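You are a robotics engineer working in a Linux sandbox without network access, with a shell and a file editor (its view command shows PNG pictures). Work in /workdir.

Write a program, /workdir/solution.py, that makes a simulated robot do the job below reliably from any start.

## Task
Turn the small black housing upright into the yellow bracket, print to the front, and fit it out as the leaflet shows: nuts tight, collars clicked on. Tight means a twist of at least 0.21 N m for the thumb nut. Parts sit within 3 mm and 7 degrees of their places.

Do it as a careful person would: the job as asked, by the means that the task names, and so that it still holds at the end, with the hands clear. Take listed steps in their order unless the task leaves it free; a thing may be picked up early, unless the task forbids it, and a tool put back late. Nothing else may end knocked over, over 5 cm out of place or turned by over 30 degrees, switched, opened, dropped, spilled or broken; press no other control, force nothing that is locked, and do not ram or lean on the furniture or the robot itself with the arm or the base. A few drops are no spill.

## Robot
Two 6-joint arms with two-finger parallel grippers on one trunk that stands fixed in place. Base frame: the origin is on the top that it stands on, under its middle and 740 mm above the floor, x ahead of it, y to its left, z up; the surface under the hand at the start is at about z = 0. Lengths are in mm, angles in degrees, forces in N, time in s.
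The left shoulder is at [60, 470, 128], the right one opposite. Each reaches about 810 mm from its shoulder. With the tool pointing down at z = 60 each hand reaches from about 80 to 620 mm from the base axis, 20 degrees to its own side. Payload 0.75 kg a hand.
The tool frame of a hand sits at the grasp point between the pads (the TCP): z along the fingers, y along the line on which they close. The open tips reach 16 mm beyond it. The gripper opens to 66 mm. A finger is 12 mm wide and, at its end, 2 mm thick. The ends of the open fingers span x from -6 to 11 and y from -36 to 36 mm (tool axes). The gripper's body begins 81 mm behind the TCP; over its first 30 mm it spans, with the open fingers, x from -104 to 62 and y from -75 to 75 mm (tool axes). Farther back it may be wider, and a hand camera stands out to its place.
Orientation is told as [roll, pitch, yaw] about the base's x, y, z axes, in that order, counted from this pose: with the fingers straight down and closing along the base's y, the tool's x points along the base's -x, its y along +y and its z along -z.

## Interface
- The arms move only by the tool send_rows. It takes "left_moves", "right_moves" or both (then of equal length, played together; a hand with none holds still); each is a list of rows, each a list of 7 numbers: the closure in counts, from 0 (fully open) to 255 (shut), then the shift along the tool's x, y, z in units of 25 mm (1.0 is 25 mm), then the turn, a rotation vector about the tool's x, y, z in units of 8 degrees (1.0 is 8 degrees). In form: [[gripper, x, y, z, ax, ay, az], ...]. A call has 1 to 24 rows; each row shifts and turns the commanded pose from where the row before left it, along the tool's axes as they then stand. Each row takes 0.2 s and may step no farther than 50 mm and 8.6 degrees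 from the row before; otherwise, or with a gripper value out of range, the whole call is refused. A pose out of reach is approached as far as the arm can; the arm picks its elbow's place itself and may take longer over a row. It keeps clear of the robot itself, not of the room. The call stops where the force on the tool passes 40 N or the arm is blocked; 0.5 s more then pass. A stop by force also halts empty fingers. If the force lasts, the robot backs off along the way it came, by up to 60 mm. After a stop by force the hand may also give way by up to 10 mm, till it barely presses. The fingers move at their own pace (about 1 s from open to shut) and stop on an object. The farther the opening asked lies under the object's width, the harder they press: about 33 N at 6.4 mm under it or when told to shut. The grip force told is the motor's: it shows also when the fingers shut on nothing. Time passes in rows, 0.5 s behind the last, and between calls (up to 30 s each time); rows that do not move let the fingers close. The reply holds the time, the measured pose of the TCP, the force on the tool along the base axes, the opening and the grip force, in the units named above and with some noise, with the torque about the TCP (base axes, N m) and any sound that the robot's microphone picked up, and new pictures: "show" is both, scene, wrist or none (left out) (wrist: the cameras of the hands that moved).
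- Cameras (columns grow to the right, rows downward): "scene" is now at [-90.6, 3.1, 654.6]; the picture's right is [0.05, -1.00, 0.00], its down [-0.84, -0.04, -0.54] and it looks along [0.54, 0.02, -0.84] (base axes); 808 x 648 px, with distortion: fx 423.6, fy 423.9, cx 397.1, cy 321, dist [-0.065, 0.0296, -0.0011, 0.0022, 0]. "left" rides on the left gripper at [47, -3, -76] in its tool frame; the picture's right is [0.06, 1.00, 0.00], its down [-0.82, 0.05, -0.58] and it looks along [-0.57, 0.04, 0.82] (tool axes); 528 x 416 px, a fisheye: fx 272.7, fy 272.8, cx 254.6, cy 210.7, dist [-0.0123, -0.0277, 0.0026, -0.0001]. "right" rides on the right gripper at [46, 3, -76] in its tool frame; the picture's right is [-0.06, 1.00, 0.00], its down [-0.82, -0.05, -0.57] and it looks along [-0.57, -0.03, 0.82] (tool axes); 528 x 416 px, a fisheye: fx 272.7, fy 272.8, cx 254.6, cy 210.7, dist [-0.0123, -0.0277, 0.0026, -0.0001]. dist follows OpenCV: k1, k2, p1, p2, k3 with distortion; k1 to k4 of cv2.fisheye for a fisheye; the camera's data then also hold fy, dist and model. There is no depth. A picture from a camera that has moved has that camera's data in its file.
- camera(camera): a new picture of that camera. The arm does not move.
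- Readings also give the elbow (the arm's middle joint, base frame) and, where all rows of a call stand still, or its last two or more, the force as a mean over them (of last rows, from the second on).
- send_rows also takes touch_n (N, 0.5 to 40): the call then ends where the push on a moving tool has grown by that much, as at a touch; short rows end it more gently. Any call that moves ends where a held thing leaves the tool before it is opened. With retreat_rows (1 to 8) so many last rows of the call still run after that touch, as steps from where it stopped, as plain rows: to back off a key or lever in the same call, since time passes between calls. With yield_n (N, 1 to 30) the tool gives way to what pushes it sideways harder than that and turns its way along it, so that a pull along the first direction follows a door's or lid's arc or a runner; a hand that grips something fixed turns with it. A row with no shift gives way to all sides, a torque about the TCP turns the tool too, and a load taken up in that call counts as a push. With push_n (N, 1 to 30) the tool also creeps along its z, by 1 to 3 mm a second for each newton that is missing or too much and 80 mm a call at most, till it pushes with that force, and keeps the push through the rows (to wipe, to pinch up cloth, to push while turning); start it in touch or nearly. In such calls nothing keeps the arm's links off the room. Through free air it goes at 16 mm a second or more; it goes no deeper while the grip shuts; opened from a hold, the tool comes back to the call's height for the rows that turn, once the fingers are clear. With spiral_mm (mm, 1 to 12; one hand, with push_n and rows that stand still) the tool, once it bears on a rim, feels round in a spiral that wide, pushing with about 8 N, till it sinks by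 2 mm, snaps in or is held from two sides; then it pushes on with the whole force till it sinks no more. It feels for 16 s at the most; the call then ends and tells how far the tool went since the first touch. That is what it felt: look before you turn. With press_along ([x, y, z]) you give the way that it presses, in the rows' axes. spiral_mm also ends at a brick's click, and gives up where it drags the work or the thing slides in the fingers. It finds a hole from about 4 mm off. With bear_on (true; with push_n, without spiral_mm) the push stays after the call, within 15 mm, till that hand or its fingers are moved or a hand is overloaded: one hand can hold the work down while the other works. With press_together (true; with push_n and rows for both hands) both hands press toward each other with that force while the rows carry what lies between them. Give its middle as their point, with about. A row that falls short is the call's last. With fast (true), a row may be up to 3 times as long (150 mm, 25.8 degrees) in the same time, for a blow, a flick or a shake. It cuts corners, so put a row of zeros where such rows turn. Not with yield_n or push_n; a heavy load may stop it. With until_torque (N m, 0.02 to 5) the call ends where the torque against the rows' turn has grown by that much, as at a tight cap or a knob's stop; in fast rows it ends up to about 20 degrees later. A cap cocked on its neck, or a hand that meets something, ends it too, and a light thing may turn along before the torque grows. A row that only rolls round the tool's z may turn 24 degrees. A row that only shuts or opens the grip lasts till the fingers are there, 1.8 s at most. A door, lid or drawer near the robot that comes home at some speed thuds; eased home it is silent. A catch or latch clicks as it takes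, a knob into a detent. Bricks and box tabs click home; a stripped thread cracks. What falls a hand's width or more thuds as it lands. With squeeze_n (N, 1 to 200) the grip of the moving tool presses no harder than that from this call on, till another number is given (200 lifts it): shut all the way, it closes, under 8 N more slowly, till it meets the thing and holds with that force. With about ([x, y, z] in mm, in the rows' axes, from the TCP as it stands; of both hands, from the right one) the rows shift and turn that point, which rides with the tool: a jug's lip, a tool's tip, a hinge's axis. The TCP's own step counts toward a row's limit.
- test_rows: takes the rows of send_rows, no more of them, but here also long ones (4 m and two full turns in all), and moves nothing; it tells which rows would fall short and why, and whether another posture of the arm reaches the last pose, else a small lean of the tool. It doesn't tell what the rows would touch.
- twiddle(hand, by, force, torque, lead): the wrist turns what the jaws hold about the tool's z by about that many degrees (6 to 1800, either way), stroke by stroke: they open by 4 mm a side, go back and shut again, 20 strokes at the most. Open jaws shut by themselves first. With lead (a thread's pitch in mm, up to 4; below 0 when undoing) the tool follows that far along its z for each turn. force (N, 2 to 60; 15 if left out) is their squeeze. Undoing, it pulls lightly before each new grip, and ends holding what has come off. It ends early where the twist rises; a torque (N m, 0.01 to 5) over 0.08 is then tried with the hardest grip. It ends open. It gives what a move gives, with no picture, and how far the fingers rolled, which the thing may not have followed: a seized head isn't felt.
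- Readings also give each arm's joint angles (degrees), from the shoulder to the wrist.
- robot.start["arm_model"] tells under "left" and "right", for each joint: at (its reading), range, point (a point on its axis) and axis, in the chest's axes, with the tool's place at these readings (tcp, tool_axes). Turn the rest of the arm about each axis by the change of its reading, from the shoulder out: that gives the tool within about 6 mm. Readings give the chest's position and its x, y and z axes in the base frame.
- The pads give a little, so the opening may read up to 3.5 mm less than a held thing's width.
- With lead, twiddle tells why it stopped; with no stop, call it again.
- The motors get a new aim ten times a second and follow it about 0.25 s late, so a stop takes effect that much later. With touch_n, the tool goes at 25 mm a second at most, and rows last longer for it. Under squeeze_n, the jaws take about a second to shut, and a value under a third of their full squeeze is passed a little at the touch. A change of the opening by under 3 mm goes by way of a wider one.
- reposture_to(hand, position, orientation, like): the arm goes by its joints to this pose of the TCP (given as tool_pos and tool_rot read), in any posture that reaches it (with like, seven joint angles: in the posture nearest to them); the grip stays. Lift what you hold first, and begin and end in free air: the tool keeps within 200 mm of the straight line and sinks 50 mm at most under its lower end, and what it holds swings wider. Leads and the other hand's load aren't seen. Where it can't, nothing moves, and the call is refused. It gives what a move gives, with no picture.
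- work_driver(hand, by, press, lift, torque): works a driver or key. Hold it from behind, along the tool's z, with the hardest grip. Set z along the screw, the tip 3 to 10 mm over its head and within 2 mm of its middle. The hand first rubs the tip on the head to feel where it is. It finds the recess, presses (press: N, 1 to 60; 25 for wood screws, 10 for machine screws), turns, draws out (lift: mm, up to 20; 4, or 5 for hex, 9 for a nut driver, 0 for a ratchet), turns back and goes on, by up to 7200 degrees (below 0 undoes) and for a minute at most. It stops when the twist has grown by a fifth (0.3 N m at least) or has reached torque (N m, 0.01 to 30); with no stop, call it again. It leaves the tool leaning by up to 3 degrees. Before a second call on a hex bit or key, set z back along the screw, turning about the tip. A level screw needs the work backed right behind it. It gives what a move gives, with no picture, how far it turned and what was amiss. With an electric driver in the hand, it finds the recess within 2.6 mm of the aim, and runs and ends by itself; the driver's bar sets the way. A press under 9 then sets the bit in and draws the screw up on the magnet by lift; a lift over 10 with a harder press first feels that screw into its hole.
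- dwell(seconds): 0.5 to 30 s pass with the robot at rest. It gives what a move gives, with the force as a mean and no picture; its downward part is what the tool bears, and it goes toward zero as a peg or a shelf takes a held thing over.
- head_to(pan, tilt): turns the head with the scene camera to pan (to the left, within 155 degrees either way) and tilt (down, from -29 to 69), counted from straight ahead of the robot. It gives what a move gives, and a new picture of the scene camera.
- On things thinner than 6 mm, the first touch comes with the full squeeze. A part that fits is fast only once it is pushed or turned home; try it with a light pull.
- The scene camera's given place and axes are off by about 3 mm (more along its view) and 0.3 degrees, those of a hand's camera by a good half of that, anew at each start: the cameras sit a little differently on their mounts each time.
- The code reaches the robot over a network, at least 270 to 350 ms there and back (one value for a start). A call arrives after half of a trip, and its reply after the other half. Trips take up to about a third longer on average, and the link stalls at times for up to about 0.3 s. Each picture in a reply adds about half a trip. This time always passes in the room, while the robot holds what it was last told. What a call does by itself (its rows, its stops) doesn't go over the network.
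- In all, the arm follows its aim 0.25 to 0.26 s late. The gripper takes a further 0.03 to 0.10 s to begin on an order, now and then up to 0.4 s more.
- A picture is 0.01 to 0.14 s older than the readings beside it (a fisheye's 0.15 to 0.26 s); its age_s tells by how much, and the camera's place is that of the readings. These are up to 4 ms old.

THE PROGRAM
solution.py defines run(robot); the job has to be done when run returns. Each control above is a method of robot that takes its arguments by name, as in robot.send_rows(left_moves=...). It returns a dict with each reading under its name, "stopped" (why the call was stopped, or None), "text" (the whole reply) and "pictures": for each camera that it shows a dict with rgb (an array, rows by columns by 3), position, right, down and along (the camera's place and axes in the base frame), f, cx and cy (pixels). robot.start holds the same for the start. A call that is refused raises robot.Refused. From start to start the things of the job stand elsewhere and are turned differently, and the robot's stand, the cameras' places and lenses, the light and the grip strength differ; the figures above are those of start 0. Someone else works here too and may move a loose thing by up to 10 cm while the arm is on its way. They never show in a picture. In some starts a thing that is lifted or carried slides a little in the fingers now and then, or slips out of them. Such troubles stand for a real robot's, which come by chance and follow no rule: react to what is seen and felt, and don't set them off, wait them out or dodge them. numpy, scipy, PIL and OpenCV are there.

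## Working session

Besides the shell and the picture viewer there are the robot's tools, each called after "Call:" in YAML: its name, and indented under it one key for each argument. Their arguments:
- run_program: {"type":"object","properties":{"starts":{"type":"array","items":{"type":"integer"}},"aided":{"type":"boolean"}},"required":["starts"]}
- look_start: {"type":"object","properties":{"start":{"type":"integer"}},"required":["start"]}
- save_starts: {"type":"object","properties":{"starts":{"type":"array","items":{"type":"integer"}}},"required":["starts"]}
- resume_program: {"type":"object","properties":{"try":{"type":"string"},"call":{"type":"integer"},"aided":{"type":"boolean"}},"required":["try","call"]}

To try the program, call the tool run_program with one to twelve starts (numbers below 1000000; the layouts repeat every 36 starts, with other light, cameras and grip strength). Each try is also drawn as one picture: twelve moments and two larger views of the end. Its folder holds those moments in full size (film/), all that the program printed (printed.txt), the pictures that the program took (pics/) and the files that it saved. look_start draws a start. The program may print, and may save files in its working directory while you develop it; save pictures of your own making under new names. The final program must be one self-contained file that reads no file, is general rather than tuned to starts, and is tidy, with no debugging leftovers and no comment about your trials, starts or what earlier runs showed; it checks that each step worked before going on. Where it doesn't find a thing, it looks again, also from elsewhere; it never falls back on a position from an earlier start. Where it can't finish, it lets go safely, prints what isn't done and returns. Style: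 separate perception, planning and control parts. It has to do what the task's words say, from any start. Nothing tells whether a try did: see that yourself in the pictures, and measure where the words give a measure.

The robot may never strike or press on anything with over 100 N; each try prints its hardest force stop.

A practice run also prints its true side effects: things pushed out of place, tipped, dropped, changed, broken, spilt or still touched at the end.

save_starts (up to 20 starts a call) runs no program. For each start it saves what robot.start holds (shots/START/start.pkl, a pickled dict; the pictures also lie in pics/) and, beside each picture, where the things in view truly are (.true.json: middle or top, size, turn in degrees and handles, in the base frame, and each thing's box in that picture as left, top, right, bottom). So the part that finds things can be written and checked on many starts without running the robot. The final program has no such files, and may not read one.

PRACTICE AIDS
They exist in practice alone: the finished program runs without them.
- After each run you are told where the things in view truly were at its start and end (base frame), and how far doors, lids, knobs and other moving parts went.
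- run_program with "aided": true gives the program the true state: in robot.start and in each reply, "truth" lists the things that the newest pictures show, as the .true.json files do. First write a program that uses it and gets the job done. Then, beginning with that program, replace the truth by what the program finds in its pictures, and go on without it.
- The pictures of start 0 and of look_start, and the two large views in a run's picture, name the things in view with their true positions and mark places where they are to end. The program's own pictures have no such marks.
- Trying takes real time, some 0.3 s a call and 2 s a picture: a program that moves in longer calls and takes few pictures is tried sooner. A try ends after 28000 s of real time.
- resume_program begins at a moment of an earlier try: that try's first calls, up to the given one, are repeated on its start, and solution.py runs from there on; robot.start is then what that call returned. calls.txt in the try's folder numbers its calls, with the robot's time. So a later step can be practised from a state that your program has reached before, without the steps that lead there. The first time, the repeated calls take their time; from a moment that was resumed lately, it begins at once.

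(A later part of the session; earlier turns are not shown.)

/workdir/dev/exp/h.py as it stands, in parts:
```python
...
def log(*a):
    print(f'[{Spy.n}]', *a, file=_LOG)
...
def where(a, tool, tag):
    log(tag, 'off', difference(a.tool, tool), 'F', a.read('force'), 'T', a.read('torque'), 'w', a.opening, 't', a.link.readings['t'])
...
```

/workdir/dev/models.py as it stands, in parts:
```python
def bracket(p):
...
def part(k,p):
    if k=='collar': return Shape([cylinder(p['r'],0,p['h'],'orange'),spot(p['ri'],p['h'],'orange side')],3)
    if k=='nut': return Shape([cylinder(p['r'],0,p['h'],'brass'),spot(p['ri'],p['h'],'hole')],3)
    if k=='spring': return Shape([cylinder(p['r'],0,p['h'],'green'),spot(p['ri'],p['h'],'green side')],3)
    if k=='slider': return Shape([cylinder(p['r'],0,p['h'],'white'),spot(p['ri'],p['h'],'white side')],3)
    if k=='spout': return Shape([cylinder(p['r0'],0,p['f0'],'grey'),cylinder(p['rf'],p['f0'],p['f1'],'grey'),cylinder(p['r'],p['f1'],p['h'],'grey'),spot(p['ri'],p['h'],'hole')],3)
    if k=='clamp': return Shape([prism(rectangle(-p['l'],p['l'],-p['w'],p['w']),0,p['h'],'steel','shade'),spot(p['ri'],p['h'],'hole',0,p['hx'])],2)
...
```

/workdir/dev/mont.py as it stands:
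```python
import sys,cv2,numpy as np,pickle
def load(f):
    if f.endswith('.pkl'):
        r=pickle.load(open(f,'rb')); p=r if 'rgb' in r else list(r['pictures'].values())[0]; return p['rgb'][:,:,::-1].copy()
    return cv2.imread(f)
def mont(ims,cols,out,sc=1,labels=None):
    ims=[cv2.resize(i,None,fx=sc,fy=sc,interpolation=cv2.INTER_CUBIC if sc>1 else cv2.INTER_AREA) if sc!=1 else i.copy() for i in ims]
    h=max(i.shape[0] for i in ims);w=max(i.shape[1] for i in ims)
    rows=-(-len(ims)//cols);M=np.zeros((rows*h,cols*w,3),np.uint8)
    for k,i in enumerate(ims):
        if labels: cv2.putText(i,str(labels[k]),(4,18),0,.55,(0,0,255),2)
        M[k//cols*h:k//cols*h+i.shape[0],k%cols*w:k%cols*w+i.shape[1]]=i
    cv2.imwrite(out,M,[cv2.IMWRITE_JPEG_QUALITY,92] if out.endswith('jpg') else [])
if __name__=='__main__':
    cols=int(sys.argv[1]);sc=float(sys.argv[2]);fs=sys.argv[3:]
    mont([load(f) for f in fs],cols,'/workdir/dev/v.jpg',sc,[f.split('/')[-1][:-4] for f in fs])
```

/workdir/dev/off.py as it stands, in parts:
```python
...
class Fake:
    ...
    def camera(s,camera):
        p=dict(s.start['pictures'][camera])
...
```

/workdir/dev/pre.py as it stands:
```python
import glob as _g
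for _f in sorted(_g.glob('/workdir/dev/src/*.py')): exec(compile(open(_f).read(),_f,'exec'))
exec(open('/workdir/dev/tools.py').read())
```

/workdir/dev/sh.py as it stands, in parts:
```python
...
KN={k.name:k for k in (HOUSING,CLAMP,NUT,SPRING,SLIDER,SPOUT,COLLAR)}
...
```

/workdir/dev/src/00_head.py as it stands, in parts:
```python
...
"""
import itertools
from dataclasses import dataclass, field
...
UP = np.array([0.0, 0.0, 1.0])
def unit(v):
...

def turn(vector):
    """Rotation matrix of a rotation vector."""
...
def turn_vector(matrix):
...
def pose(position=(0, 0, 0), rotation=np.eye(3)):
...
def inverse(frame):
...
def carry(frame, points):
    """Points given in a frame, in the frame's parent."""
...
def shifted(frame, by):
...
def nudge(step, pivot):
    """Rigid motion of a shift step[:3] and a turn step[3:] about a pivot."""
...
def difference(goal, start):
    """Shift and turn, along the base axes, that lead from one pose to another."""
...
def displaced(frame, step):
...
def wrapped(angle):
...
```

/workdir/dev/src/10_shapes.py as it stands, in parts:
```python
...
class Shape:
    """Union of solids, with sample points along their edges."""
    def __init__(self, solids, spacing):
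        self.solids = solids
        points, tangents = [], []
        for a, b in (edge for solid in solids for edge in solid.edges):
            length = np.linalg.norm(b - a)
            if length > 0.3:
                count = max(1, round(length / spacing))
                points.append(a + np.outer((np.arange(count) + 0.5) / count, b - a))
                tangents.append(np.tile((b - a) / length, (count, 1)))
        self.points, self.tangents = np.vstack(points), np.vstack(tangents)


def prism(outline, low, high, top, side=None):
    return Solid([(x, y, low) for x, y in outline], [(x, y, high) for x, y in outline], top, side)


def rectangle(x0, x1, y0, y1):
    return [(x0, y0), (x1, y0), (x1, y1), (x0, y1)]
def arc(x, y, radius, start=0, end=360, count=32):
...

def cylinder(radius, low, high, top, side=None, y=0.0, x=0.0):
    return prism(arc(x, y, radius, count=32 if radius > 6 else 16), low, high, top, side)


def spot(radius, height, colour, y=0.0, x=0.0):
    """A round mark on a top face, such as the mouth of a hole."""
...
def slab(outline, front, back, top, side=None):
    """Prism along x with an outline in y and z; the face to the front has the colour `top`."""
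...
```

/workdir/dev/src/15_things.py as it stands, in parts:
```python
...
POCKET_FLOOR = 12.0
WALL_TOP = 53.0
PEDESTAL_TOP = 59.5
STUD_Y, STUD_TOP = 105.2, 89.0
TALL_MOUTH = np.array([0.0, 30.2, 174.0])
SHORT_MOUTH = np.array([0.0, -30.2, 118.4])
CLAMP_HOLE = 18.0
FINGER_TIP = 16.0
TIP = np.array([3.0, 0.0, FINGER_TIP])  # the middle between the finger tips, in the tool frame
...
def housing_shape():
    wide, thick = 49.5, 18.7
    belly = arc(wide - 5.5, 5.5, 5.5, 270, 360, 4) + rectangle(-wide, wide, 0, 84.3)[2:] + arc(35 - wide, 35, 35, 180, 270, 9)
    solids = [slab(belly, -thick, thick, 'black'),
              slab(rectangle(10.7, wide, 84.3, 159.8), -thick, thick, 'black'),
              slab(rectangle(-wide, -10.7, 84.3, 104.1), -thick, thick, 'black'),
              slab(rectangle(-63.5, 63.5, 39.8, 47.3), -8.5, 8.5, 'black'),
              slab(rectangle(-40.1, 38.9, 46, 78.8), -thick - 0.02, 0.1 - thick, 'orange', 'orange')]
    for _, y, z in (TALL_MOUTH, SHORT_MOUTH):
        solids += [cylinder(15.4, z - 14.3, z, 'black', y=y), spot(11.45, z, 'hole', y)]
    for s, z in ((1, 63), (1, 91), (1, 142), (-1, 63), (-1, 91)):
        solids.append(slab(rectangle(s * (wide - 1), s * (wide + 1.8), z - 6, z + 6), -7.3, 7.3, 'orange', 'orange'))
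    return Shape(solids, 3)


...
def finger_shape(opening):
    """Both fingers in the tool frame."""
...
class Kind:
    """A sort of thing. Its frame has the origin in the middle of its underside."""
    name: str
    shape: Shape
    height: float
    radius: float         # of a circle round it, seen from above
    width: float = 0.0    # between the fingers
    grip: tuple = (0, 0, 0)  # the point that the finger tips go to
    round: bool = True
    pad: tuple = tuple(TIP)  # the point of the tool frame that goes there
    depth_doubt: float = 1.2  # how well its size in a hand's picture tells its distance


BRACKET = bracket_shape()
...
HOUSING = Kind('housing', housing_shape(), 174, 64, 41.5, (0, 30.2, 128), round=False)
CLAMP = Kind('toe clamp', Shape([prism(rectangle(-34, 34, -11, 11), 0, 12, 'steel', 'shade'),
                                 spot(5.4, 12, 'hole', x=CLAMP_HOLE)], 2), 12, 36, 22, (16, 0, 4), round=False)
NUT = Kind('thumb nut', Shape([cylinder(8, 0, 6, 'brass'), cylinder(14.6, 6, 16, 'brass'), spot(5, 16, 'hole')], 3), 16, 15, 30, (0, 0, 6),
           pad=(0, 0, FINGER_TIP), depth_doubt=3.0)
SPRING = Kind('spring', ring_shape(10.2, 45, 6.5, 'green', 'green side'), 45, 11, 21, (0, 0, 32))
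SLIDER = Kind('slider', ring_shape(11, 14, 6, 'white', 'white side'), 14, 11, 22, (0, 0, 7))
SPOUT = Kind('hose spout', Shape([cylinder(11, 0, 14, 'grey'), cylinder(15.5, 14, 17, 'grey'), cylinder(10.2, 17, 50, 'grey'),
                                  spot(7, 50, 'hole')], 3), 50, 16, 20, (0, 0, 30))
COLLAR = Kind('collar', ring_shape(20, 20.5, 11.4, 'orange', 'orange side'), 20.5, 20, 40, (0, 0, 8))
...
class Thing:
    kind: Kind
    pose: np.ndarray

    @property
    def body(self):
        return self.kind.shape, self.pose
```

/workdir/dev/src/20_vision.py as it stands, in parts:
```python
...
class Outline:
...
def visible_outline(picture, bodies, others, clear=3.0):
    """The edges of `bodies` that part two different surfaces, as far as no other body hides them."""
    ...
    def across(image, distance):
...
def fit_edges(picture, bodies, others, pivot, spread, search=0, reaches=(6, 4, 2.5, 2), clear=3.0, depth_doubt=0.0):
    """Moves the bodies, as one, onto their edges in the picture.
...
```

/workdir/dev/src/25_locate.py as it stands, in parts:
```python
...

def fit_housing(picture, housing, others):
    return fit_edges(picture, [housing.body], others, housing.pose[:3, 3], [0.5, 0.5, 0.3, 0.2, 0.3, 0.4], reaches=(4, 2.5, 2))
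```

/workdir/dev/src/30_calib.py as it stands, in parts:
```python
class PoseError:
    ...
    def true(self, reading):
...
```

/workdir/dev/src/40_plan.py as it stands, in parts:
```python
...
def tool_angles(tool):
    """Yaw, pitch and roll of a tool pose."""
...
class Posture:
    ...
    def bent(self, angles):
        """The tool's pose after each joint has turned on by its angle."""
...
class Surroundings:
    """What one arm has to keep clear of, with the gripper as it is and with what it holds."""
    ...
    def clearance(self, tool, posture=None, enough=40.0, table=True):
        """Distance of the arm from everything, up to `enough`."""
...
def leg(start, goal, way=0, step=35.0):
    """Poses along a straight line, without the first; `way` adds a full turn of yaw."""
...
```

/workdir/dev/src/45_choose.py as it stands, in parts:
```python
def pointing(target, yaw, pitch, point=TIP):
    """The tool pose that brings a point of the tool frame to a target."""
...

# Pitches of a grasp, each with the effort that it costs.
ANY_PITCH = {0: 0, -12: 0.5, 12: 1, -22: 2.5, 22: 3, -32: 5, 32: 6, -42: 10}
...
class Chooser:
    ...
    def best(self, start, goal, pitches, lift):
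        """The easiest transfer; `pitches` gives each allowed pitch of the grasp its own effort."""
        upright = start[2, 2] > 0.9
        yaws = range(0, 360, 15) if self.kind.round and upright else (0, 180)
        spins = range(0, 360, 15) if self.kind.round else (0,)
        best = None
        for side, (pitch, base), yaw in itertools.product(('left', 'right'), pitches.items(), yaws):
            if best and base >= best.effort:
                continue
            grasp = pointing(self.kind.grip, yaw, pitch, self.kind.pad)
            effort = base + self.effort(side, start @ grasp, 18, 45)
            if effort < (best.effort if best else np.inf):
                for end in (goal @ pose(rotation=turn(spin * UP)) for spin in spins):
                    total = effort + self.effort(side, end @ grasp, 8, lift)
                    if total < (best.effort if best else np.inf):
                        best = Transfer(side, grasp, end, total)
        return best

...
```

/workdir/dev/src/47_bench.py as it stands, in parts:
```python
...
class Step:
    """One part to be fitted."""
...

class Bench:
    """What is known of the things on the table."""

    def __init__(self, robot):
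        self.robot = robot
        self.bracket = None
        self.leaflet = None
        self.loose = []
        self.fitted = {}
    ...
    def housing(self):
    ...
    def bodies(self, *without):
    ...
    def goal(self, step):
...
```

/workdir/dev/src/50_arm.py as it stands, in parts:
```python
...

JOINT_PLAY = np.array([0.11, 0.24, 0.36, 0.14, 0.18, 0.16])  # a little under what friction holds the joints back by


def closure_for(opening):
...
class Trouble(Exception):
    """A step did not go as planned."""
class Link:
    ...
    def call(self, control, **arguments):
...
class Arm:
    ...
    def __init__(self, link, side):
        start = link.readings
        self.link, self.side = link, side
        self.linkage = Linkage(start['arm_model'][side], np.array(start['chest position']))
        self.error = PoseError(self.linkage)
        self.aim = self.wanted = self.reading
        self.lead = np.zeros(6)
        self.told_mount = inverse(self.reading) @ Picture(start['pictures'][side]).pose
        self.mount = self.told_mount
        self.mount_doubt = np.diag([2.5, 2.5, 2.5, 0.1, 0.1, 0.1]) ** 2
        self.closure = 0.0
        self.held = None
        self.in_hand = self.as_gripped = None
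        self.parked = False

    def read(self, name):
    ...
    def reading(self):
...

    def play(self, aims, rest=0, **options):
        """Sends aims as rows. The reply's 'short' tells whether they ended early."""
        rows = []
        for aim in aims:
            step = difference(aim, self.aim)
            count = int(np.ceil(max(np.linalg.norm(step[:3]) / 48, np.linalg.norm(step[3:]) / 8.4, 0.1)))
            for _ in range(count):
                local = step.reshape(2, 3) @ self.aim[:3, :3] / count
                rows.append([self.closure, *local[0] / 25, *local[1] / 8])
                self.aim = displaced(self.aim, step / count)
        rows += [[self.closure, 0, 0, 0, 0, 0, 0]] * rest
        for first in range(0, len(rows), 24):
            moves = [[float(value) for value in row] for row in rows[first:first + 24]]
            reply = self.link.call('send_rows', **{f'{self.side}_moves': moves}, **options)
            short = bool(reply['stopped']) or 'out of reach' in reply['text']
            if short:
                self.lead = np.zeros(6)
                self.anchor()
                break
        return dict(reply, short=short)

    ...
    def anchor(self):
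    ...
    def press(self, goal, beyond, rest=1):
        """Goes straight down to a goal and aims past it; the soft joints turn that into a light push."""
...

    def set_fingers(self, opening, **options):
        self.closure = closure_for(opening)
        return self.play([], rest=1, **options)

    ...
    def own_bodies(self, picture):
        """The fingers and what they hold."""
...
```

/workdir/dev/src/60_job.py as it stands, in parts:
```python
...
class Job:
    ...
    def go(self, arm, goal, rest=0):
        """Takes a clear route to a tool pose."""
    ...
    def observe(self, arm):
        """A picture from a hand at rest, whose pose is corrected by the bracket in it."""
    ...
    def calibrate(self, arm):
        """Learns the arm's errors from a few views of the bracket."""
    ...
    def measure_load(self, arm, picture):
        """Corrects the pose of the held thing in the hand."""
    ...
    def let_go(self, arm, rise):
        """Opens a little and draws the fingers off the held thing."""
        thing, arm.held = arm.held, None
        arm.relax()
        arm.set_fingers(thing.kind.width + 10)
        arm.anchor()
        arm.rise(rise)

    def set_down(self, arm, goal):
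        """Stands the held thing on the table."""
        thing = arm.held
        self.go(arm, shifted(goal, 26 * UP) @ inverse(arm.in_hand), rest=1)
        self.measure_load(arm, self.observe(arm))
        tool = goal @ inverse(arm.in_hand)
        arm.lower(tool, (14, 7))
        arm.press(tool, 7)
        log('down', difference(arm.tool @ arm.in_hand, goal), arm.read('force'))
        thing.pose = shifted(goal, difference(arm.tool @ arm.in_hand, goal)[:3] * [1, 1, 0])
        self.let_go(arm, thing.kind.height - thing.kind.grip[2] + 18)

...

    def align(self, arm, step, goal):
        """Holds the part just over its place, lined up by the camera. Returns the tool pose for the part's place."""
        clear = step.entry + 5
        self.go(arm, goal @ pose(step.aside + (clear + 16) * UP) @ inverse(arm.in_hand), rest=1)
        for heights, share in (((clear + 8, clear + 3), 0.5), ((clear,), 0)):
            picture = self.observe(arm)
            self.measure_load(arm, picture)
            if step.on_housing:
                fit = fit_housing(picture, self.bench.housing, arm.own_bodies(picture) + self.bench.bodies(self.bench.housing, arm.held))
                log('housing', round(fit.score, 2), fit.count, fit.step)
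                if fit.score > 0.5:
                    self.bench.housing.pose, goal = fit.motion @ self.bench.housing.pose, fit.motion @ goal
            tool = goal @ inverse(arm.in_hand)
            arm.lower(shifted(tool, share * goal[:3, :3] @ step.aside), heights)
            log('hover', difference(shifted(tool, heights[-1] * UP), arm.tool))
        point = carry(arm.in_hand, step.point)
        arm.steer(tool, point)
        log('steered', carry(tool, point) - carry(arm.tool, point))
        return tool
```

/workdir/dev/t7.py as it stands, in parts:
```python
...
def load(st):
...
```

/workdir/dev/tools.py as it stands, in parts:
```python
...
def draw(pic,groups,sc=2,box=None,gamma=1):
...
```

```bash
cd /workdir/dev; cp -r src /tmp/src_old; python3 - <<'E'
import re
s=open('src/50_arm.py').read()
a=s.index("    def play(self"); b=s.index("    def set_fingers")
new='''    @property
    def twist(self):
        """The torque with which the hand turns what it holds."""
        return float(-np.dot(self.read('torque'), self.reading[:3, 2]))

    def send(self, rows, **options):
        moves = [[float(value) for value in (self.closure, *row)] for row in rows]
        reply = self.link.call('send_rows', **{f'{self.side}_moves': moves}, **options)
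        short = bool(reply['stopped']) or 'out of reach' in reply['text']
        if short:
            self.aim = self.reading
        return dict(reply, short=short)

    def play(self, aims, rest=0, **options):
        """Sends aims as rows. The reply's 'short' tells whether they ended early."""
        rows = []
        for aim in aims:
            step = difference(aim, self.aim)
            count = int(np.ceil(max(np.linalg.norm(step[:3]) / 48, np.linalg.norm(step[3:]) / 8.4, 0.1)))
            for _ in range(count):
                local = step.reshape(2, 3) @ self.aim[:3, :3] / count
                rows.append([*local[0] / 25, *local[1] / 8])
                self.aim = displaced(self.aim, step / count)
        rows += [np.zeros(6)] * rest
        for first in range(0, len(rows), 24):
            reply = self.send(rows[first:first + 24], **options)
            if reply['short']:
                break
        return reply

    def follow(self, path, **options):
        """Moves along true poses through free air, leading each joint by as much as its friction holds it back."""
        posture = self.linkage.posture(self.reading)
        most = 1.6 * joint_play(posture)
        lead = np.clip(wrapped(self.linkage.posture(self.aim).joints - posture.joints), -most, most)
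        self.aim, aims = posture.bent(lead), []
        for tool in path:
            before, posture = posture, self.linkage.posture(self.error.reading(tool))
            play = joint_play(posture)
            limit = np.maximum(play, np.abs(lead)) if len(path) < 4 else play
            lead = np.clip(lead + play * (posture.joints - before.joints) / 0.06, np.where(lead < 0, -limit, -play), np.where(lead > 0, limit, play))
            aims.append(posture.bent(lead))
        return self.play(aims, **options)

    def relax(self, rest=0):
        """Aims at where the hand is, so that it neither creeps nor presses."""
        return self.play([self.reading], rest)

    def lower(self, goal, heights):
        """Comes down toward a goal in stages; each stage makes up for the miss of the one before."""
        for height in heights:
            self.follow(leg(self.tool, shifted(goal, height * UP), step=16), rest=1)

    def rise(self, height):
        return self.follow(leg(self.tool, shifted(self.tool, height * UP), step=12))

    def check_load(self):
        if self.held and self.opening < self.held.kind.width - 6:
            name, self.held = self.held.kind.name, None
            raise Trouble(f'the {name} has slipped out')

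    def miss(self, goal, point):
        """What a point of the tool frame still has to go to its place at the goal."""
        return carry(goal, point) - carry(self.tool, point)

    def bear(self, aims=(), force=2.5):
        """Follows aims while it sinks until it bears on something."""
        down = [float(value) for value in -self.tool[2, :3]]
        reply = self.play(aims, 3 * (not aims), push_n=force, press_along=down)
        self.aim = shifted(self.aim, (self.reading[2, 3] - self.aim[2, 3]) * UP)
        self.check_load()
        return reply

    def feel_in(self, goal, point, within, twist=0.0):
        """Sinks to a goal, and circles lightly wherever it is held up. Tells whether it has got there."""
        self.bear()
        radius = 2.0
        while (height := -self.miss(goal, point)[2]) > within and radius < 6:
            log('feel', radius, -self.miss(goal, point), 'F', self.read('force'))
            middle, pivot = self.aim, carry(self.aim, point)
            self.bear([nudge(radius * np.array([np.cos(a), np.sin(a), 0, 0, 0, twist * np.sin(2 * a)]), pivot) @ middle
                       for a in np.radians(np.arange(0, 391, 30))] + [middle])
            if height + self.miss(goal, point)[2] > 3:
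                radius = 2.0
                self.relax()
            else:
                radius += 1.0
        log('felt', -self.miss(goal, point), 'F', self.read('force'))
        self.relax()
        return height <= within

    def tip_in(self, mouth, point, lean=8.0):
        """Gets a close-fitting part into a bore: tipped, its low edge dips in and leads it as it slides across.

        `mouth` is the tool pose at which the part's end, `point`, stands upright in the mouth of the bore.
        """
        pivot, ahead = carry(mouth, point), unit(mouth[:3, 0] * [1, 1, 0])
        ahead = max((ahead, -ahead), key=lambda way: min(15, self.linkage.posture(leaning(mouth, pivot, way, lean)).slack))
        aside = np.cross(UP, ahead)
        for offset in (0.0, 1.8, -1.8):
            self.lower(shifted(leaning(mouth, pivot, ahead, lean), offset * aside - 3 * ahead), (10, 4))
            self.bear()
            for _ in range(3):
                log('tip', offset, -self.miss(mouth, point) @ np.c_[ahead, aside, UP], 'F', self.read('force'))
                if self.miss(mouth, point)[2] > 5.5:
                    break
                self.bear([shifted(self.aim, 0.55 * k * ahead + 1.8 * np.sin(k * np.pi / 2) * aside) for k in range(1, 9)])
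            log('tipped', offset, -self.miss(mouth, point) @ np.c_[ahead, aside, UP], 'F', self.read('force'))
            self.relax()
            if self.miss(mouth, point)[2] > 3:
                self.bear([leaning(self.aim, carry(self.aim, point), ahead, -lean * share) for share in np.linspace(0.2, 1, 5)])
                self.relax()
                return True
            self.rise(12)
        return False

    def roll(self, opening, angle, **options):
        """Sets the fingers, then turns the last joint alone."""
        self.closure = closure_for(opening)
        count = int(np.ceil(abs(angle) / 24))
        self.aim = self.aim @ pose(rotation=turn(angle * UP))
        return self.send([np.zeros(6)] + [np.r_[0, 0, 0, 0, 0, angle / count / 8]] * count, **options)

'''
s=s[:a]+new+s[b:]
s=s.replace("""JOINT_PLAY = np.array([0.11, 0.24, 0.36, 0.14, 0.18, 0.16])  # a little under what friction holds the joints back by

""",'''def joint_play(posture):
    """How far friction holds each joint back from its aim; the shoulder's grows with the reach."""
    return np.array([0.13, 0.3 + 0.0016 * np.hypot(*(posture.points[3] - posture.points[0])[:2]), 0.36, 0.18, 0.2, 0.18])


def leaning(tool, pivot, toward, angle):
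    return nudge(np.r_[0, 0, 0, angle * np.cross(UP, toward)], pivot) @ tool

''')
s=s.replace("""        self.aim = self.wanted = self.reading
        self.lead = np.zeros(6)
""","        self.aim = self.reading\n")
open('src/50_arm.py','w').write(s)

s=open('src/45_choose.py').read()
s=s.replace(", self.kind.pad)",")")
s+='''def plan_strokes(surroundings, grip, outward):
    """The tool pose from which the last joint can turn a nut farthest, and by how much.

    The hand leans `outward` where the housing leaves too little room.
    """
    options = []
    for lean in (0, 3, 5, 7):
        tools = [leaning(pointing(grip, yaw, 0, FINGER_TIP * UP), grip, outward, lean) for yaw in range(360, 0, -6)]
        postures = [surroundings.linkage.posture(tool) for tool in tools]
        free = [posture.slack > 3 and surroundings.clearance(tool, posture, 5) > 2 for tool, posture in zip(tools, postures)]
        for first in np.flatnonzero(free):
            count = 0
            while count < 28 and free[(first + count + 1) % 60]:
                count += 1
            middle = postures[first].joints[5] + 3 * count
            options.append((6 * count - 5 * lean - 0.01 * abs(middle), first, tools[first], 6.0 * count))
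    return max(options, key=lambda option: option[:2])[2:] if options else (None, 0.0)


'''
s=s.replace('''# Pitches of a grasp''','''def leaning(tool, pivot, toward, angle):
    return nudge(np.r_[0, 0, 0, angle * np.cross(UP, toward)], pivot) @ tool


# Pitches of a grasp''')
open('src/45_choose.py','w').write(s)
s=open('src/50_arm.py').read()
s=s.replace('''def leaning(tool, pivot, toward, angle):
    return nudge(np.r_[0, 0, 0, angle * np.cross(UP, toward)], pivot) @ tool

''','')
open('src/50_arm.py','w').write(s)
s=open('src/15_things.py').read()
s=s.replace("    pad: tuple = tuple(TIP)  # the point of the tool frame that goes there\n","")
s=s.replace("""(0, 0, 6),
           pad=(0, 0, FINGER_TIP), depth_doubt=3.0)""","(0, 0, 4),\n           depth_doubt=3.0)")
s=s.replace("14, 11, 22, (0, 0, 7))","14, 11, 22, (0, 0, 7.5))")
open('src/15_things.py','w').write(s)

s=open('src/47_bench.py').read()
a=s.index("    on_housing"); b=s.index("class Bench")
s=s[:a]+'''    within: float         # how near it has to get before the hand may let go
    on_housing: bool = False
    snug: bool = False    # whether it has so little play that it has to be tipped in
    point: tuple = (0, 0, 0)  # the point of the part that has to be lined up best
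    pitches: dict = field(default_factory=lambda: ANY_PITCH)
    aside: tuple = (0, 0, 0)  # how far the part keeps to the side, in its own frame, until it is nearly down


def assembly_steps():
    """The leaflet's steps in their order."""
    sides = (('right', -1), ('left', 1))
    towers = (('short', SHORT_MOUTH), ('tall', TALL_MOUTH))
    steps = [Step('housing', HOUSING, pose(POCKET_FLOOR * UP), WALL_TOP - POCKET_FLOOR, 4, pitches={-10: 0, 0: 1, -20: 2, 10: 3, -30: 5})]
    steps += [Step(f'{name} toe clamp', CLAMP, pose([0, s * (STUD_Y - CLAMP_HOLE + 0.5), PEDESTAL_TOP], turn(90 * s * UP)),
                   STUD_TOP - PEDESTAL_TOP, 2, point=(CLAMP_HOLE, 0, 0), aside=(6, 0, 0)) for name, s in sides]
    steps += [Step(f'{name} thumb nut', NUT, pose([0, s * STUD_Y, STUD_TOP - 9.5]), 9.5, 3) for name, s in sides]
    steps += [Step('spring', SPRING, pose(TALL_MOUTH - 32 * UP), 32, 12, on_housing=True),
              Step('slider', SLIDER, pose(TALL_MOUTH - 7.5 * UP), 7.5, 2, on_housing=True, snug=True)]
    steps += [Step(f'{name} spout', SPOUT, pose(mouth - 14 * UP), 14, 2, on_housing=True, snug=True) for name, mouth in towers]
    steps += [Step(f'{name} collar', COLLAR, pose(mouth - 12 * UP), 48, 8, on_housing=True) for name, mouth in towers]
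    return steps


'''+s[b:]
open('src/47_bench.py','w').write(s)

s=open('src/60_job.py').read()
s=s.replace("        arm.anchor()\n","")
s=s.replace("        arm.press(tool, 7)\n","        arm.bear(force=4)\n")
a=s.index("    def align(")
s=s[:a]+'''    def align(self, arm, step, goal):
        """Holds the part just over its place, lined up by the camera. Returns the pose for the part."""
        self.go(arm, goal @ pose(step.aside + (step.entry + 24) * UP) @ inverse(arm.in_hand), rest=1)
        for heights in ((step.entry + 18, step.entry + 12), ()):
            picture = self.observe(arm)
            self.measure_load(arm, picture)
            seen = goal
            if step.on_housing:
                fit = fit_tower(picture, self.bench.housing, step.place[1, 3], arm.own_bodies(picture) + self.bench.bodies(self.bench.housing, arm.held))
                log('tower', round(fit.score, 2), fit.count, fit.step)
                seen = fit.motion @ goal if fit.score > 0.4 else goal
            arm.lower(seen @ pose(np.multiply(step.aside, 0.5)) @ inverse(arm.in_hand), heights)
        return seen

    def insert(self, arm, step, goal):
        """Feels the held part into its place."""
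        tool, point = goal @ inverse(arm.in_hand), carry(arm.in_hand, step.point)
        if not step.snug:
            arm.lower(tool, (step.entry + 7, step.entry + 3))
        elif not arm.tip_in(shifted(tool, step.entry * UP), point):
            return False
        return arm.feel_in(tool, point, step.within, twist=0.8 * (not step.kind.round))

    def screw_down(self, arm, nut):
        """Runs a nut down its stud in strokes of the last joint, and tightens it."""
        grip = nut.pose[:3, 3] * [1, 1, 0] + (PEDESTAL_TOP + CLAMP.height + 8) * UP
        outward = unit((grip - self.bench.bracket[:3, 3]) * [1, 1, 0])
        start, stroke = plan_strokes(Surroundings(arm.linkage, self.bench.bodies(nut), NUT.width + 10), grip, outward)
        log('strokes', stroke, start is not None and tool_angles(start))
        if stroke < 20:
            raise Trouble('there is no room to turn the nut')
        arm.closure = closure_for(NUT.width + 12)
        middle = start @ pose(rotation=turn(stroke / 2 * UP))
        self.go(arm, shifted(middle, 30 * UP), rest=1)
        arm.lower(middle, (12, 5, 0))
        arm.relax()
        log('round the nut', -arm.miss(middle, FINGER_TIP * UP))
        rolled = lambda: turn_vector(start[:3, :3].T @ arm.tool[:3, :3])[2]
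        total = 0.0
        while total < 4000:
            arm.roll(NUT.width + 10, -rolled(), squeeze_n=12)
            reply = arm.roll(0, stroke, until_torque=0.15)
            total += rolled()
            log('stroke', round(total), round(rolled()), -arm.miss(middle, FINGER_TIP * UP), arm.opening, round(arm.twist, 2), arm.read('force'), reply['t'])
            if reply['short']:
                break
        arm.roll(NUT.width + 10, -rolled())
        arm.set_fingers(0, squeeze_n=200)
        for k in range(14):
            arm.play([arm.aim @ pose(rotation=turn(2 * UP))], rest=2)
            log('tighten', round(rolled(), 1), round(arm.twist, 3), arm.read('grip_force'))
            if arm.twist > 0.35:
                break
        arm.relax()
        arm.set_fingers(NUT.width + 10)
        arm.roll(NUT.width + 10, stroke / 2 - rolled())
        arm.rise(35)


'''
open('src/60_job.py','w').write(s)
s=open('src/25_locate.py').read()
a=s.index("def fit_housing")
s=s[:a]+'''def fit_tower(picture, housing, side, others):
    """Fits the top of the tower on one side of the housing, which has some play in the bracket."""
    mouth = TALL_MOUTH if side > 0 else SHORT_MOUTH
    top = housing.pose @ pose(mouth)
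    return fit_edges(picture, [(TOWER_TOP, top)], others + [(HOUSING_BELOW, housing.pose)], top[:3, 3], [1.5, 1.5, 0.3, 0.1, 0.1, 0.7], search=6, reaches=(3, 2.5, 2))


'''
open('src/25_locate.py','w').write(s)
E
grep -n "housing_shape" src/*.py
```

```text
src/15_things.py:28:def housing_shape():
src/15_things.py:88:HOUSING = Kind('housing', housing_shape(), 174, 64, 41.5, (0, 30.2, 128), round=False)
```

```bash
cd /workdir/dev; python3 - <<'E'
s=open('src/25_locate.py').read()
a=s.index("def fit_tower")
s=s[:a]+'''def fit_tower(picture, housing, side, others):
    """Fits the top of the tower on one side of the housing, which has some play in the bracket."""
    mouth = TALL_MOUTH if side > 0 else SHORT_MOUTH
    return fit_edges(picture, [(HOUSING.shape.around(mouth, 36), housing.pose)], others, carry(housing.pose, mouth),
                     [1.5, 1.5, 0.3, 0.1, 0.1, 0.7], search=6, reaches=(3, 2.5, 2))


'''
open('src/25_locate.py','w').write(s)
s=open('src/10_shapes.py').read()
s=s.replace('''np.vstack(points), np.vstack(tangents)
''','''np.vstack(points), np.vstack(tangents)

    def around(self, middle, radius):
        """The same shape with only the sample points near a place."""
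        part, near = copy.copy(self), np.linalg.norm(self.points - middle, axis=1) < radius
        part.points, part.tangents = self.points[near], self.tangents[near]
        return part
''')
s=s.replace('''def cylinder(''','''def rounded(x0, x1, y0, y1, radius):
    corners = rectangle(x0 + radius, x1 - radius, y0 + radius, y1 - radius)
    return [point for n, (x, y) in enumerate(corners) for point in arc(x, y, radius, 180 + 90 * n, 270 + 90 * n, 3)]


def cylinder(''',1)
open('src/10_shapes.py','w').write(s)
s=open('src/00_head.py').read()
s=s.replace("import itertools","import copy\nimport itertools")
open('src/00_head.py','w').write(s)
s=open('src/15_things.py').read()
s=s.replace("slab(rectangle(10.7, wide, 84.3, 159.8), -thick, thick, 'black')","prism(rounded(-thick, thick, 10.7, wide, 2.5), 84.3, 159.8, 'black')")
s=s.replace("slab(rectangle(-wide, -10.7, 84.3, 104.1), -thick, thick, 'black')","prism(rounded(-thick, thick, -wide, -10.7, 2.5), 84.3, 104.1, 'black')")
open('src/15_things.py','w').write(s)
E
cat > t19.py <<'E'
exec(open('/workdir/dev/sh.py').read().split("if __name__")[0])
ps=[KS('015',x)[0] for x in ('0125_load','0161_load','0165_load','0199_load','0203_load','0147_after')]
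ims=[]
for p in ps:
    box=(185,40,345,190); sc=3.2
    side=-1 if getattr(p,'kind','')=='hose spout' else 1
    H=Thing(HOUSING,p.B@pose([0,0,12])); oth=[(finger_shape(p.w),p.tool),(BRACKET,p.B)]+([(KN[p.kind].shape,p.thing)] if hasattr(p,'kind') else [])
    f=fit_tower(p,H,side,oth); print(p.name,round(f.score,2),f.count,f.step)
    m=TALL_MOUTH if side>0 else SHORT_MOUTH
    ims.append(draw(p,[([(HOUSING.shape.around(m,36),f.motion@H.pose)],oth)],sc,box,.5))
mont(ims,3,'v.jpg',1,[p.name for p in ps])
E
python3 t19.py
```

```text
k0125_load 0.89 45 [-1.12  0.78  0.08  0.   -0.   -0.1 ]
k0161_load 0.73 40 [-0.93  1.33  0.08  0.01 -0.01 -0.03]
k0165_load 0.54 30 [-0.9   1.22  0.01  0.   -0.   -0.02]
k0199_load 0.66 42 [-0.63 -1.27 -0.01  0.01 -0.    0.13]
k0203_load 0.76 34 [-1.01 -1.28  0.06 -0.   -0.01  0.31]
k0147_after 0.64 64 [-1.25  1.    0.1   0.01 -0.01  0.26]
```

View /workdir/dev/v.jpg

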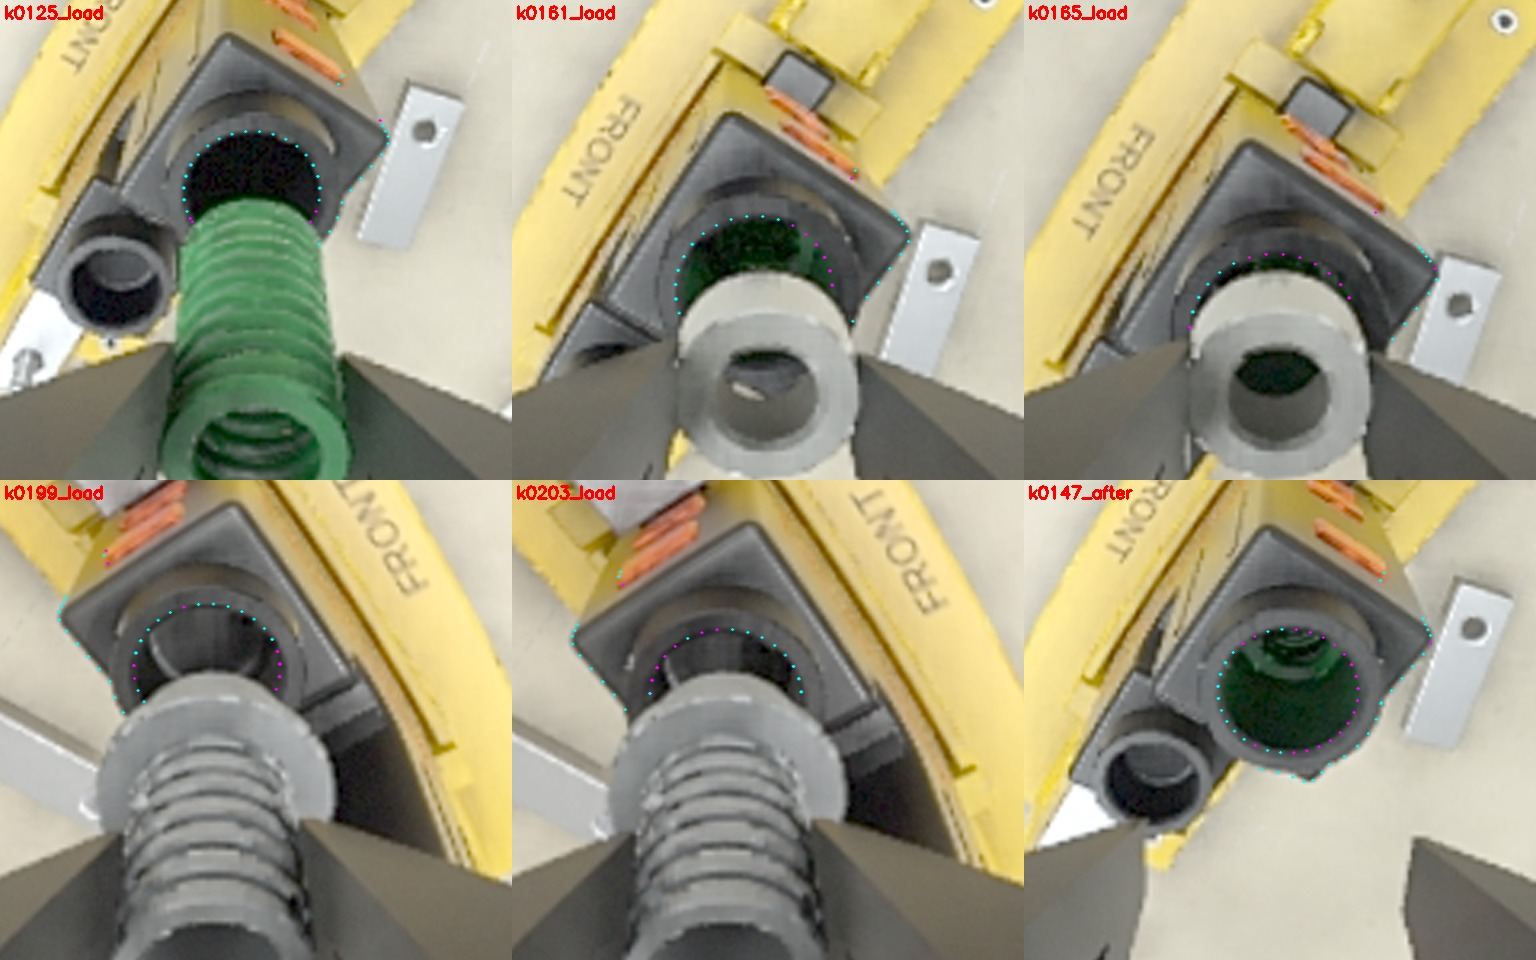

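```bash
cd /workdir/dev; cat > t20.py <<'E'
exec(open('/workdir/dev/sh.py').read().split("if __name__")[0])
def truth_thing(t):
    kind = {'small black housing': HOUSING, 'green spring': SPRING, 'white slider': SLIDER, 'toe clamp': CLAMP, 'grey hose spout': SPOUT, 'thumb nut': NUT, 'orange collar': COLLAR}.get(t['name'])
    if kind is None: return None
    if kind is HOUSING and t['tilt'] > 45: return Thing(kind, pose(t['centre'], turn([0, 0, t['yaw'] + 90]) @ turn([0, 90, 0])) @ pose([0, 0, -87]))
    return Thing(kind, pose([*t['centre'][:2], t['foot_top_z'][0]], turn([0, 0, t['yaw']])))
if __name__=='__main__':
  for d in sorted(glob.glob('/workdir/runs/008*')+glob.glob('/workdir/runs/011*')):
    st=int(d.split('start')[1]); T=[x for x in map(truth_thing,json.load(open(f'/workdir/shots/{st}/pics/000_scene.true.json'))['things']) if x]
    for f in sorted(glob.glob(d+'/k*cal*.pkl')):
        p=KP(f); fing=[(finger_shape(66),p.tool)]; eye=p.pose[:3,3]
        Bt=pose([BR[st][0]+5,BR[st][1],0]); p.pose=Bt@inverse(p.B)@p.pose; eye=p.pose[:3,3]; fing=[(finger_shape(66),Bt@inverse(p.B)@p.tool)]
        small=[t.body for t in T if t.kind is not HOUSING and t.kind is not CLAMP]; rest=[t.body for t in T if t.kind in(HOUSING,CLAMP)]
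        a=fit_edges(p,[(BRACKET,Bt)],small+rest+fing,eye,[10,10,10,2,2,2],search=6,reaches=(4,3,2,2))
        b=fit_edges(p,small,[(BRACKET,Bt)]+rest+fing,eye,[10,10,10,2,2,2],search=8,reaches=(5,4,3,2,2))
        if b.count<10: continue
        sd=lambda f:np.sqrt(np.diag(np.linalg.inv(f.information+1e-4*np.eye(6))))[:3]
        print(st,p.name,'z %.0f'%eye[2],'bracket',round(a.score,2),-a.step[:3].round(1),sd(a).round(1),'things',round(b.score,2),b.count,-b.step[:3].round(1),sd(b).round(1))
E
python3 t20.py
```

```text
0 k0006_cal z 273 bracket 0.98 [-0.6 -0.5 -0.3] [1.  0.8 0.9] things 0.87 335 [-1.2  4.2  6.1] [1.4 1.9 1.5]
0 k0009_cal z 193 bracket 0.94 [ 0.3 -0.8 -0.2] [0.8 1.8 1. ] things 0.87 324 [-0.   2.4  5.8] [1.7 0.7 1.2]
0 k0012_cal z 241 bracket 0.99 [1.6 0.7 1.6] [1.5 0.8 0.8] things 0.84 397 [0.2 3.6 2.7] [1.2 2.  0.6]
0 k0015_cal z 233 bracket 0.96 [ 0.1 -0.1 -0.4] [0.7 0.5 0.8] things 0.74 87 [-0.8 -0.6  0.3] [10.4  3.1  4.5]
0 k0019_cal z 281 bracket 0.97 [-0.  -0.1  0. ] [1.  0.7 0.8] things 0.95 412 [1.6 0.7 2.5] [2.1 1.5 0.9]
0 k0022_cal z 249 bracket 0.99 [ 0.  -0.5  0.3] [0.7 0.9 0.5] things 0.96 349 [ 1.7 -0.5  2.4] [3.  1.8 2.8]
0 k0025_cal z 193 bracket 0.99 [ 0.3 -0.8  0.1] [0.8 1.8 1. ] things 0.9 517 [-1.3 -0.2  3.8] [1.4 0.4 0.9]
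0 k0028_cal z 245 bracket 0.99 [-0.4  0.3 -0.4] [0.8 0.5 0.5] things 0.94 265 [ 4.1 -0.7  3.3] [1.7 0.4 0.8]
```

```bash
cd /workdir/dev; cat > t21.py <<'E'
exec(open('/workdir/dev/t20.py').read().split("if __name__")[0])
def moved(s,F):
    o=copy.copy(s); o.corners=carry(F,s.corners); o.normals=s.normals@F[:3,:3].T; o.offsets=s.offsets-o.normals@F[:3,3]
    o.edges=[(carry(F,a),carry(F,b)) for a,b in s.edges]; o.centre=carry(F,s.centre); return o
P=dict(cx=305,cy=50,px=49.6,py=134.4,p0=1.4,p1=11.7,dx=15.2,d0=66,d1=122.1,dz=59.5,wx=23.7,w0=51.5,w1=64.7,wz=53,sx=20,sz=52.5,sr=3.65,sy=105.2,st=89,kx=35.8,ky=120.1,kr=4.5,r0=12,r1=15.3,ry0=67.3,ry1=78,rz=65)
def br(P):
    g=type('o',(),P); solids=[prism(rectangle(-g.px,g.px,-g.py,g.py),g.p0,g.p1,'yellow')]
    for s in(-1,1):
        solids+=[prism(rectangle(-g.dx,g.dx,s*g.d0,s*g.d1),g.p1,g.dz,'yellow'),prism(rectangle(-g.wx,g.wx,s*g.w0,s*g.w1),g.p1,g.wz,'yellow'),
          prism(rectangle(s*g.sx,s*g.wx,-g.w0,g.w0),g.p1,g.sz,'yellow'),cylinder(g.sr,g.dz,g.st,'steel','steel',y=s*g.sy)]
        for t in(-1,1): solids+=[spot(g.kr,g.p1,'steel',s*g.ky,t*g.kx),prism(rectangle(t*g.r0,t*g.r1,s*g.ry0,s*g.ry1),g.dz,g.rz,'yellow')]
    S=Shape(solids,4); F=pose([g.cx,g.cy,0]); S.solids=[moved(s,F) for s in solids]; S.points=carry(F,S.points); return S
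_c={}
def make(P,v):
    k=tuple(P.values())
    if k not in _c: _c[k]=br(P)
    S=copy.copy(_c[k]); S.solids=S.solids+v['solids']; S.points=np.vstack([S.points,v['points']]); S.tangents=np.vstack([S.tangents,v['tangents']]); return S
views=[]; T0=json.load(open('/workdir/shots/0/pics/000_scene.true.json'))['things']
for run in('011','012','013','015'):
    C={c[0]:c for c in pickle.load(open(f'/workdir/runs/{run}_start0/calls.pkl','rb'))['calls']}
    for p in KS(run):
        if not p.fisheye or not hasattr(p,'B'): continue
        n=int(p.name[1:5]); tr=C[n][3]['truth']; M=pose([305,50,0])@inverse(p.B); p.pose=M@p.pose; tool=M@p.tool
        if run in('012','013') and n<100: continue
        th=[x for x in map(truth_thing,tr) if x]
        anch=[t for t in th if t.kind not in(HOUSING,CLAMP) and t.pose[2,3]<1]; oth=[t.body for t in th if t not in anch]+[(finger_shape(getattr(p,'w',66)),tool)]
        if len(visible_outline(p,[(BRACKET,pose([305,50,0]))],oth).points)<100: continue
        views.append(dict(pic=p,frame=pose(),others=oth,pivot=p.pose[:3,3],spread=[8,8,8,1.5,1.5,1.5],key=len(views),solids=[moved(s,t.pose) for t in anch for s in t.kind.shape.solids],
            points=np.vstack([np.zeros((0,3))]+[carry(t.pose,t.kind.shape.points[::2]) for t in anch]),tangents=np.vstack([np.zeros((0,3))]+[t.kind.shape.tangents[::2]@t.pose[:3,:3].T for t in anch]),name=run+p.name))
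print(len(views))
Q=calibrate(make,P,list(P),views,rounds=(5,4,3,2,2),psig=2.)
for v in views: print(v['name'],round(v['score'],2),-v['step'][:3].round(1))
E
time python3 t21.py
```

```text
Traceback (most recent call last):
  File "/workdir/dev/t21.py", line 1, in <module>
    exec(open('/workdir/dev/t20.py').read().split("if __name__")[0])
    ~~~~^^^^^^^^^^^^^^^^^^^^^^^^^^^^^^^^^^^^^^^^^^^^^^^^^^^^^^^^^^^^
  File "<string>", line 1
    exec(open('/workdir/dev/sh.py').read().split("
                                                 ^
SyntaxError: unterminated string literal (detected at line 1)

real	0m0.093s
user	0m0.079s
sys	0m0.012s
```

```bash
cd /workdir/dev; sed -n '2,6p' t20.py >> tools.py; sed -i '1s/.*/exec(open("\/workdir\/dev\/pre.py").read())/' t21.py; time python3 t21.py
```

```text
30
{'cx': 304.93, 'cy': 50.05, 'px': 50.04, 'py': 134.94, 'p0': 2.75, 'p1': 12.32, 'dx': 15.58, 'd0': 65.96, 'd1': 122.12, 'dz': 60.79, 'wx': 24.76, 'w0': 52.05, 'w1': 64.56, 'wz': 51.22, 'sx': 20.61, 'sz': 51.07, 'sr': 3.67, 'sy': 105.14, 'st': 89.65, 'kx': 36.4, 'ky': 119.98, 'kr': 4.5, 'r0': 11.99, 'r1': 15.65, 'ry0': 67.42, 'ry1': 78.19, 'rz': 64.67}
sd {'cx': 0.08, 'cy': 0.09, 'px': 0.06, 'py': 0.11, 'p0': 0.32, 'p1': 0.21, 'dx': 0.11, 'd0': 1.78, 'd1': 0.23, 'dz': 0.28, 'wx': 0.57, 'w0': 1.11, 'w1': 1.33, 'wz': 0.77, 'sx': 0.8, 'sz': 0.71, 'sr': 0.06, 'sy': 0.14, 'st': 0.34, 'kx': 0.06, 'ky': 0.1, 'kr': 0.03, 'r0': 2.0, 'r1': 0.39, 'ry0': 1.7, 'ry1': 1.25, 'rz': 0.9}
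011k0006_cal 0.93 [0.1 1.2 3.5]
011k0009_cal 0.88 [0.3 0.5 3.6]
011k0012_cal 0.93 [0.7 1.7 2.4]
011k0015_cal 0.94 [0.3 0.5 3.1]
011k0019_cal 0.98 [ 0.2 -0.7  2.9]
011k0022_cal 0.97 [ 0.5 -0.9  2.3]
011k0025_cal 0.93 [-0.4 -0.2  3.1]
011k0028_cal 0.98 [ 0.8 -0.5  2. ]
011k0049_measure 0.99 [-0.8  0.4  1.7]
011k0058_load 0.71 [ 0.9 -0.   1.7]
011k0062_load 0.72 [ 0.7 -0.3  1.7]
011k0069_load 0.73 [ 0.6 -0.7  1.8]
011k0085_load 0.95 [-0.  -0.3  2.6]
012k0110_load 0.89 [-0.7  2.5  2.8]
012k0114_load 0.88 [-0.4  3.   3.2]
013k0110_load 0.88 [0.  2.3 3. ]
013k0114_load 0.9 [0.6 2.2 3.3]
015k0085_load 0.95 [ 0.3 -0.1  2.5]
015k0089_load 0.94 [0.2 0.3 2.4]
015k0111_after 0.92 [-0.2  0.5  2.2]
015k0125_load 0.87 [-0.5  1.6  2.9]
015k0129_load 0.93 [0.7 0.4 2.6]
015k0142_load 0.93 [-0.6  0.7  1.9]
015k0147_after 0.91 [-0.7  0.5  2.2]
015k0152_measure 0.9 [-1.  -0.4  3. ]
015k0161_load 0.9 [-0.5  0.6  3. ]
015k0165_load 0.9 [-0.8 -0.2  3.3]
015k0180_load 0.91 [-0.8  0.4  3.2]
015k0185_after 0.94 [-0.6  0.7  3.5]
015k0190_measure 0.85 [0.6 1.6 4.6]
real	0m12.859s
user	0m11.862s
sys	0m0.826s
```

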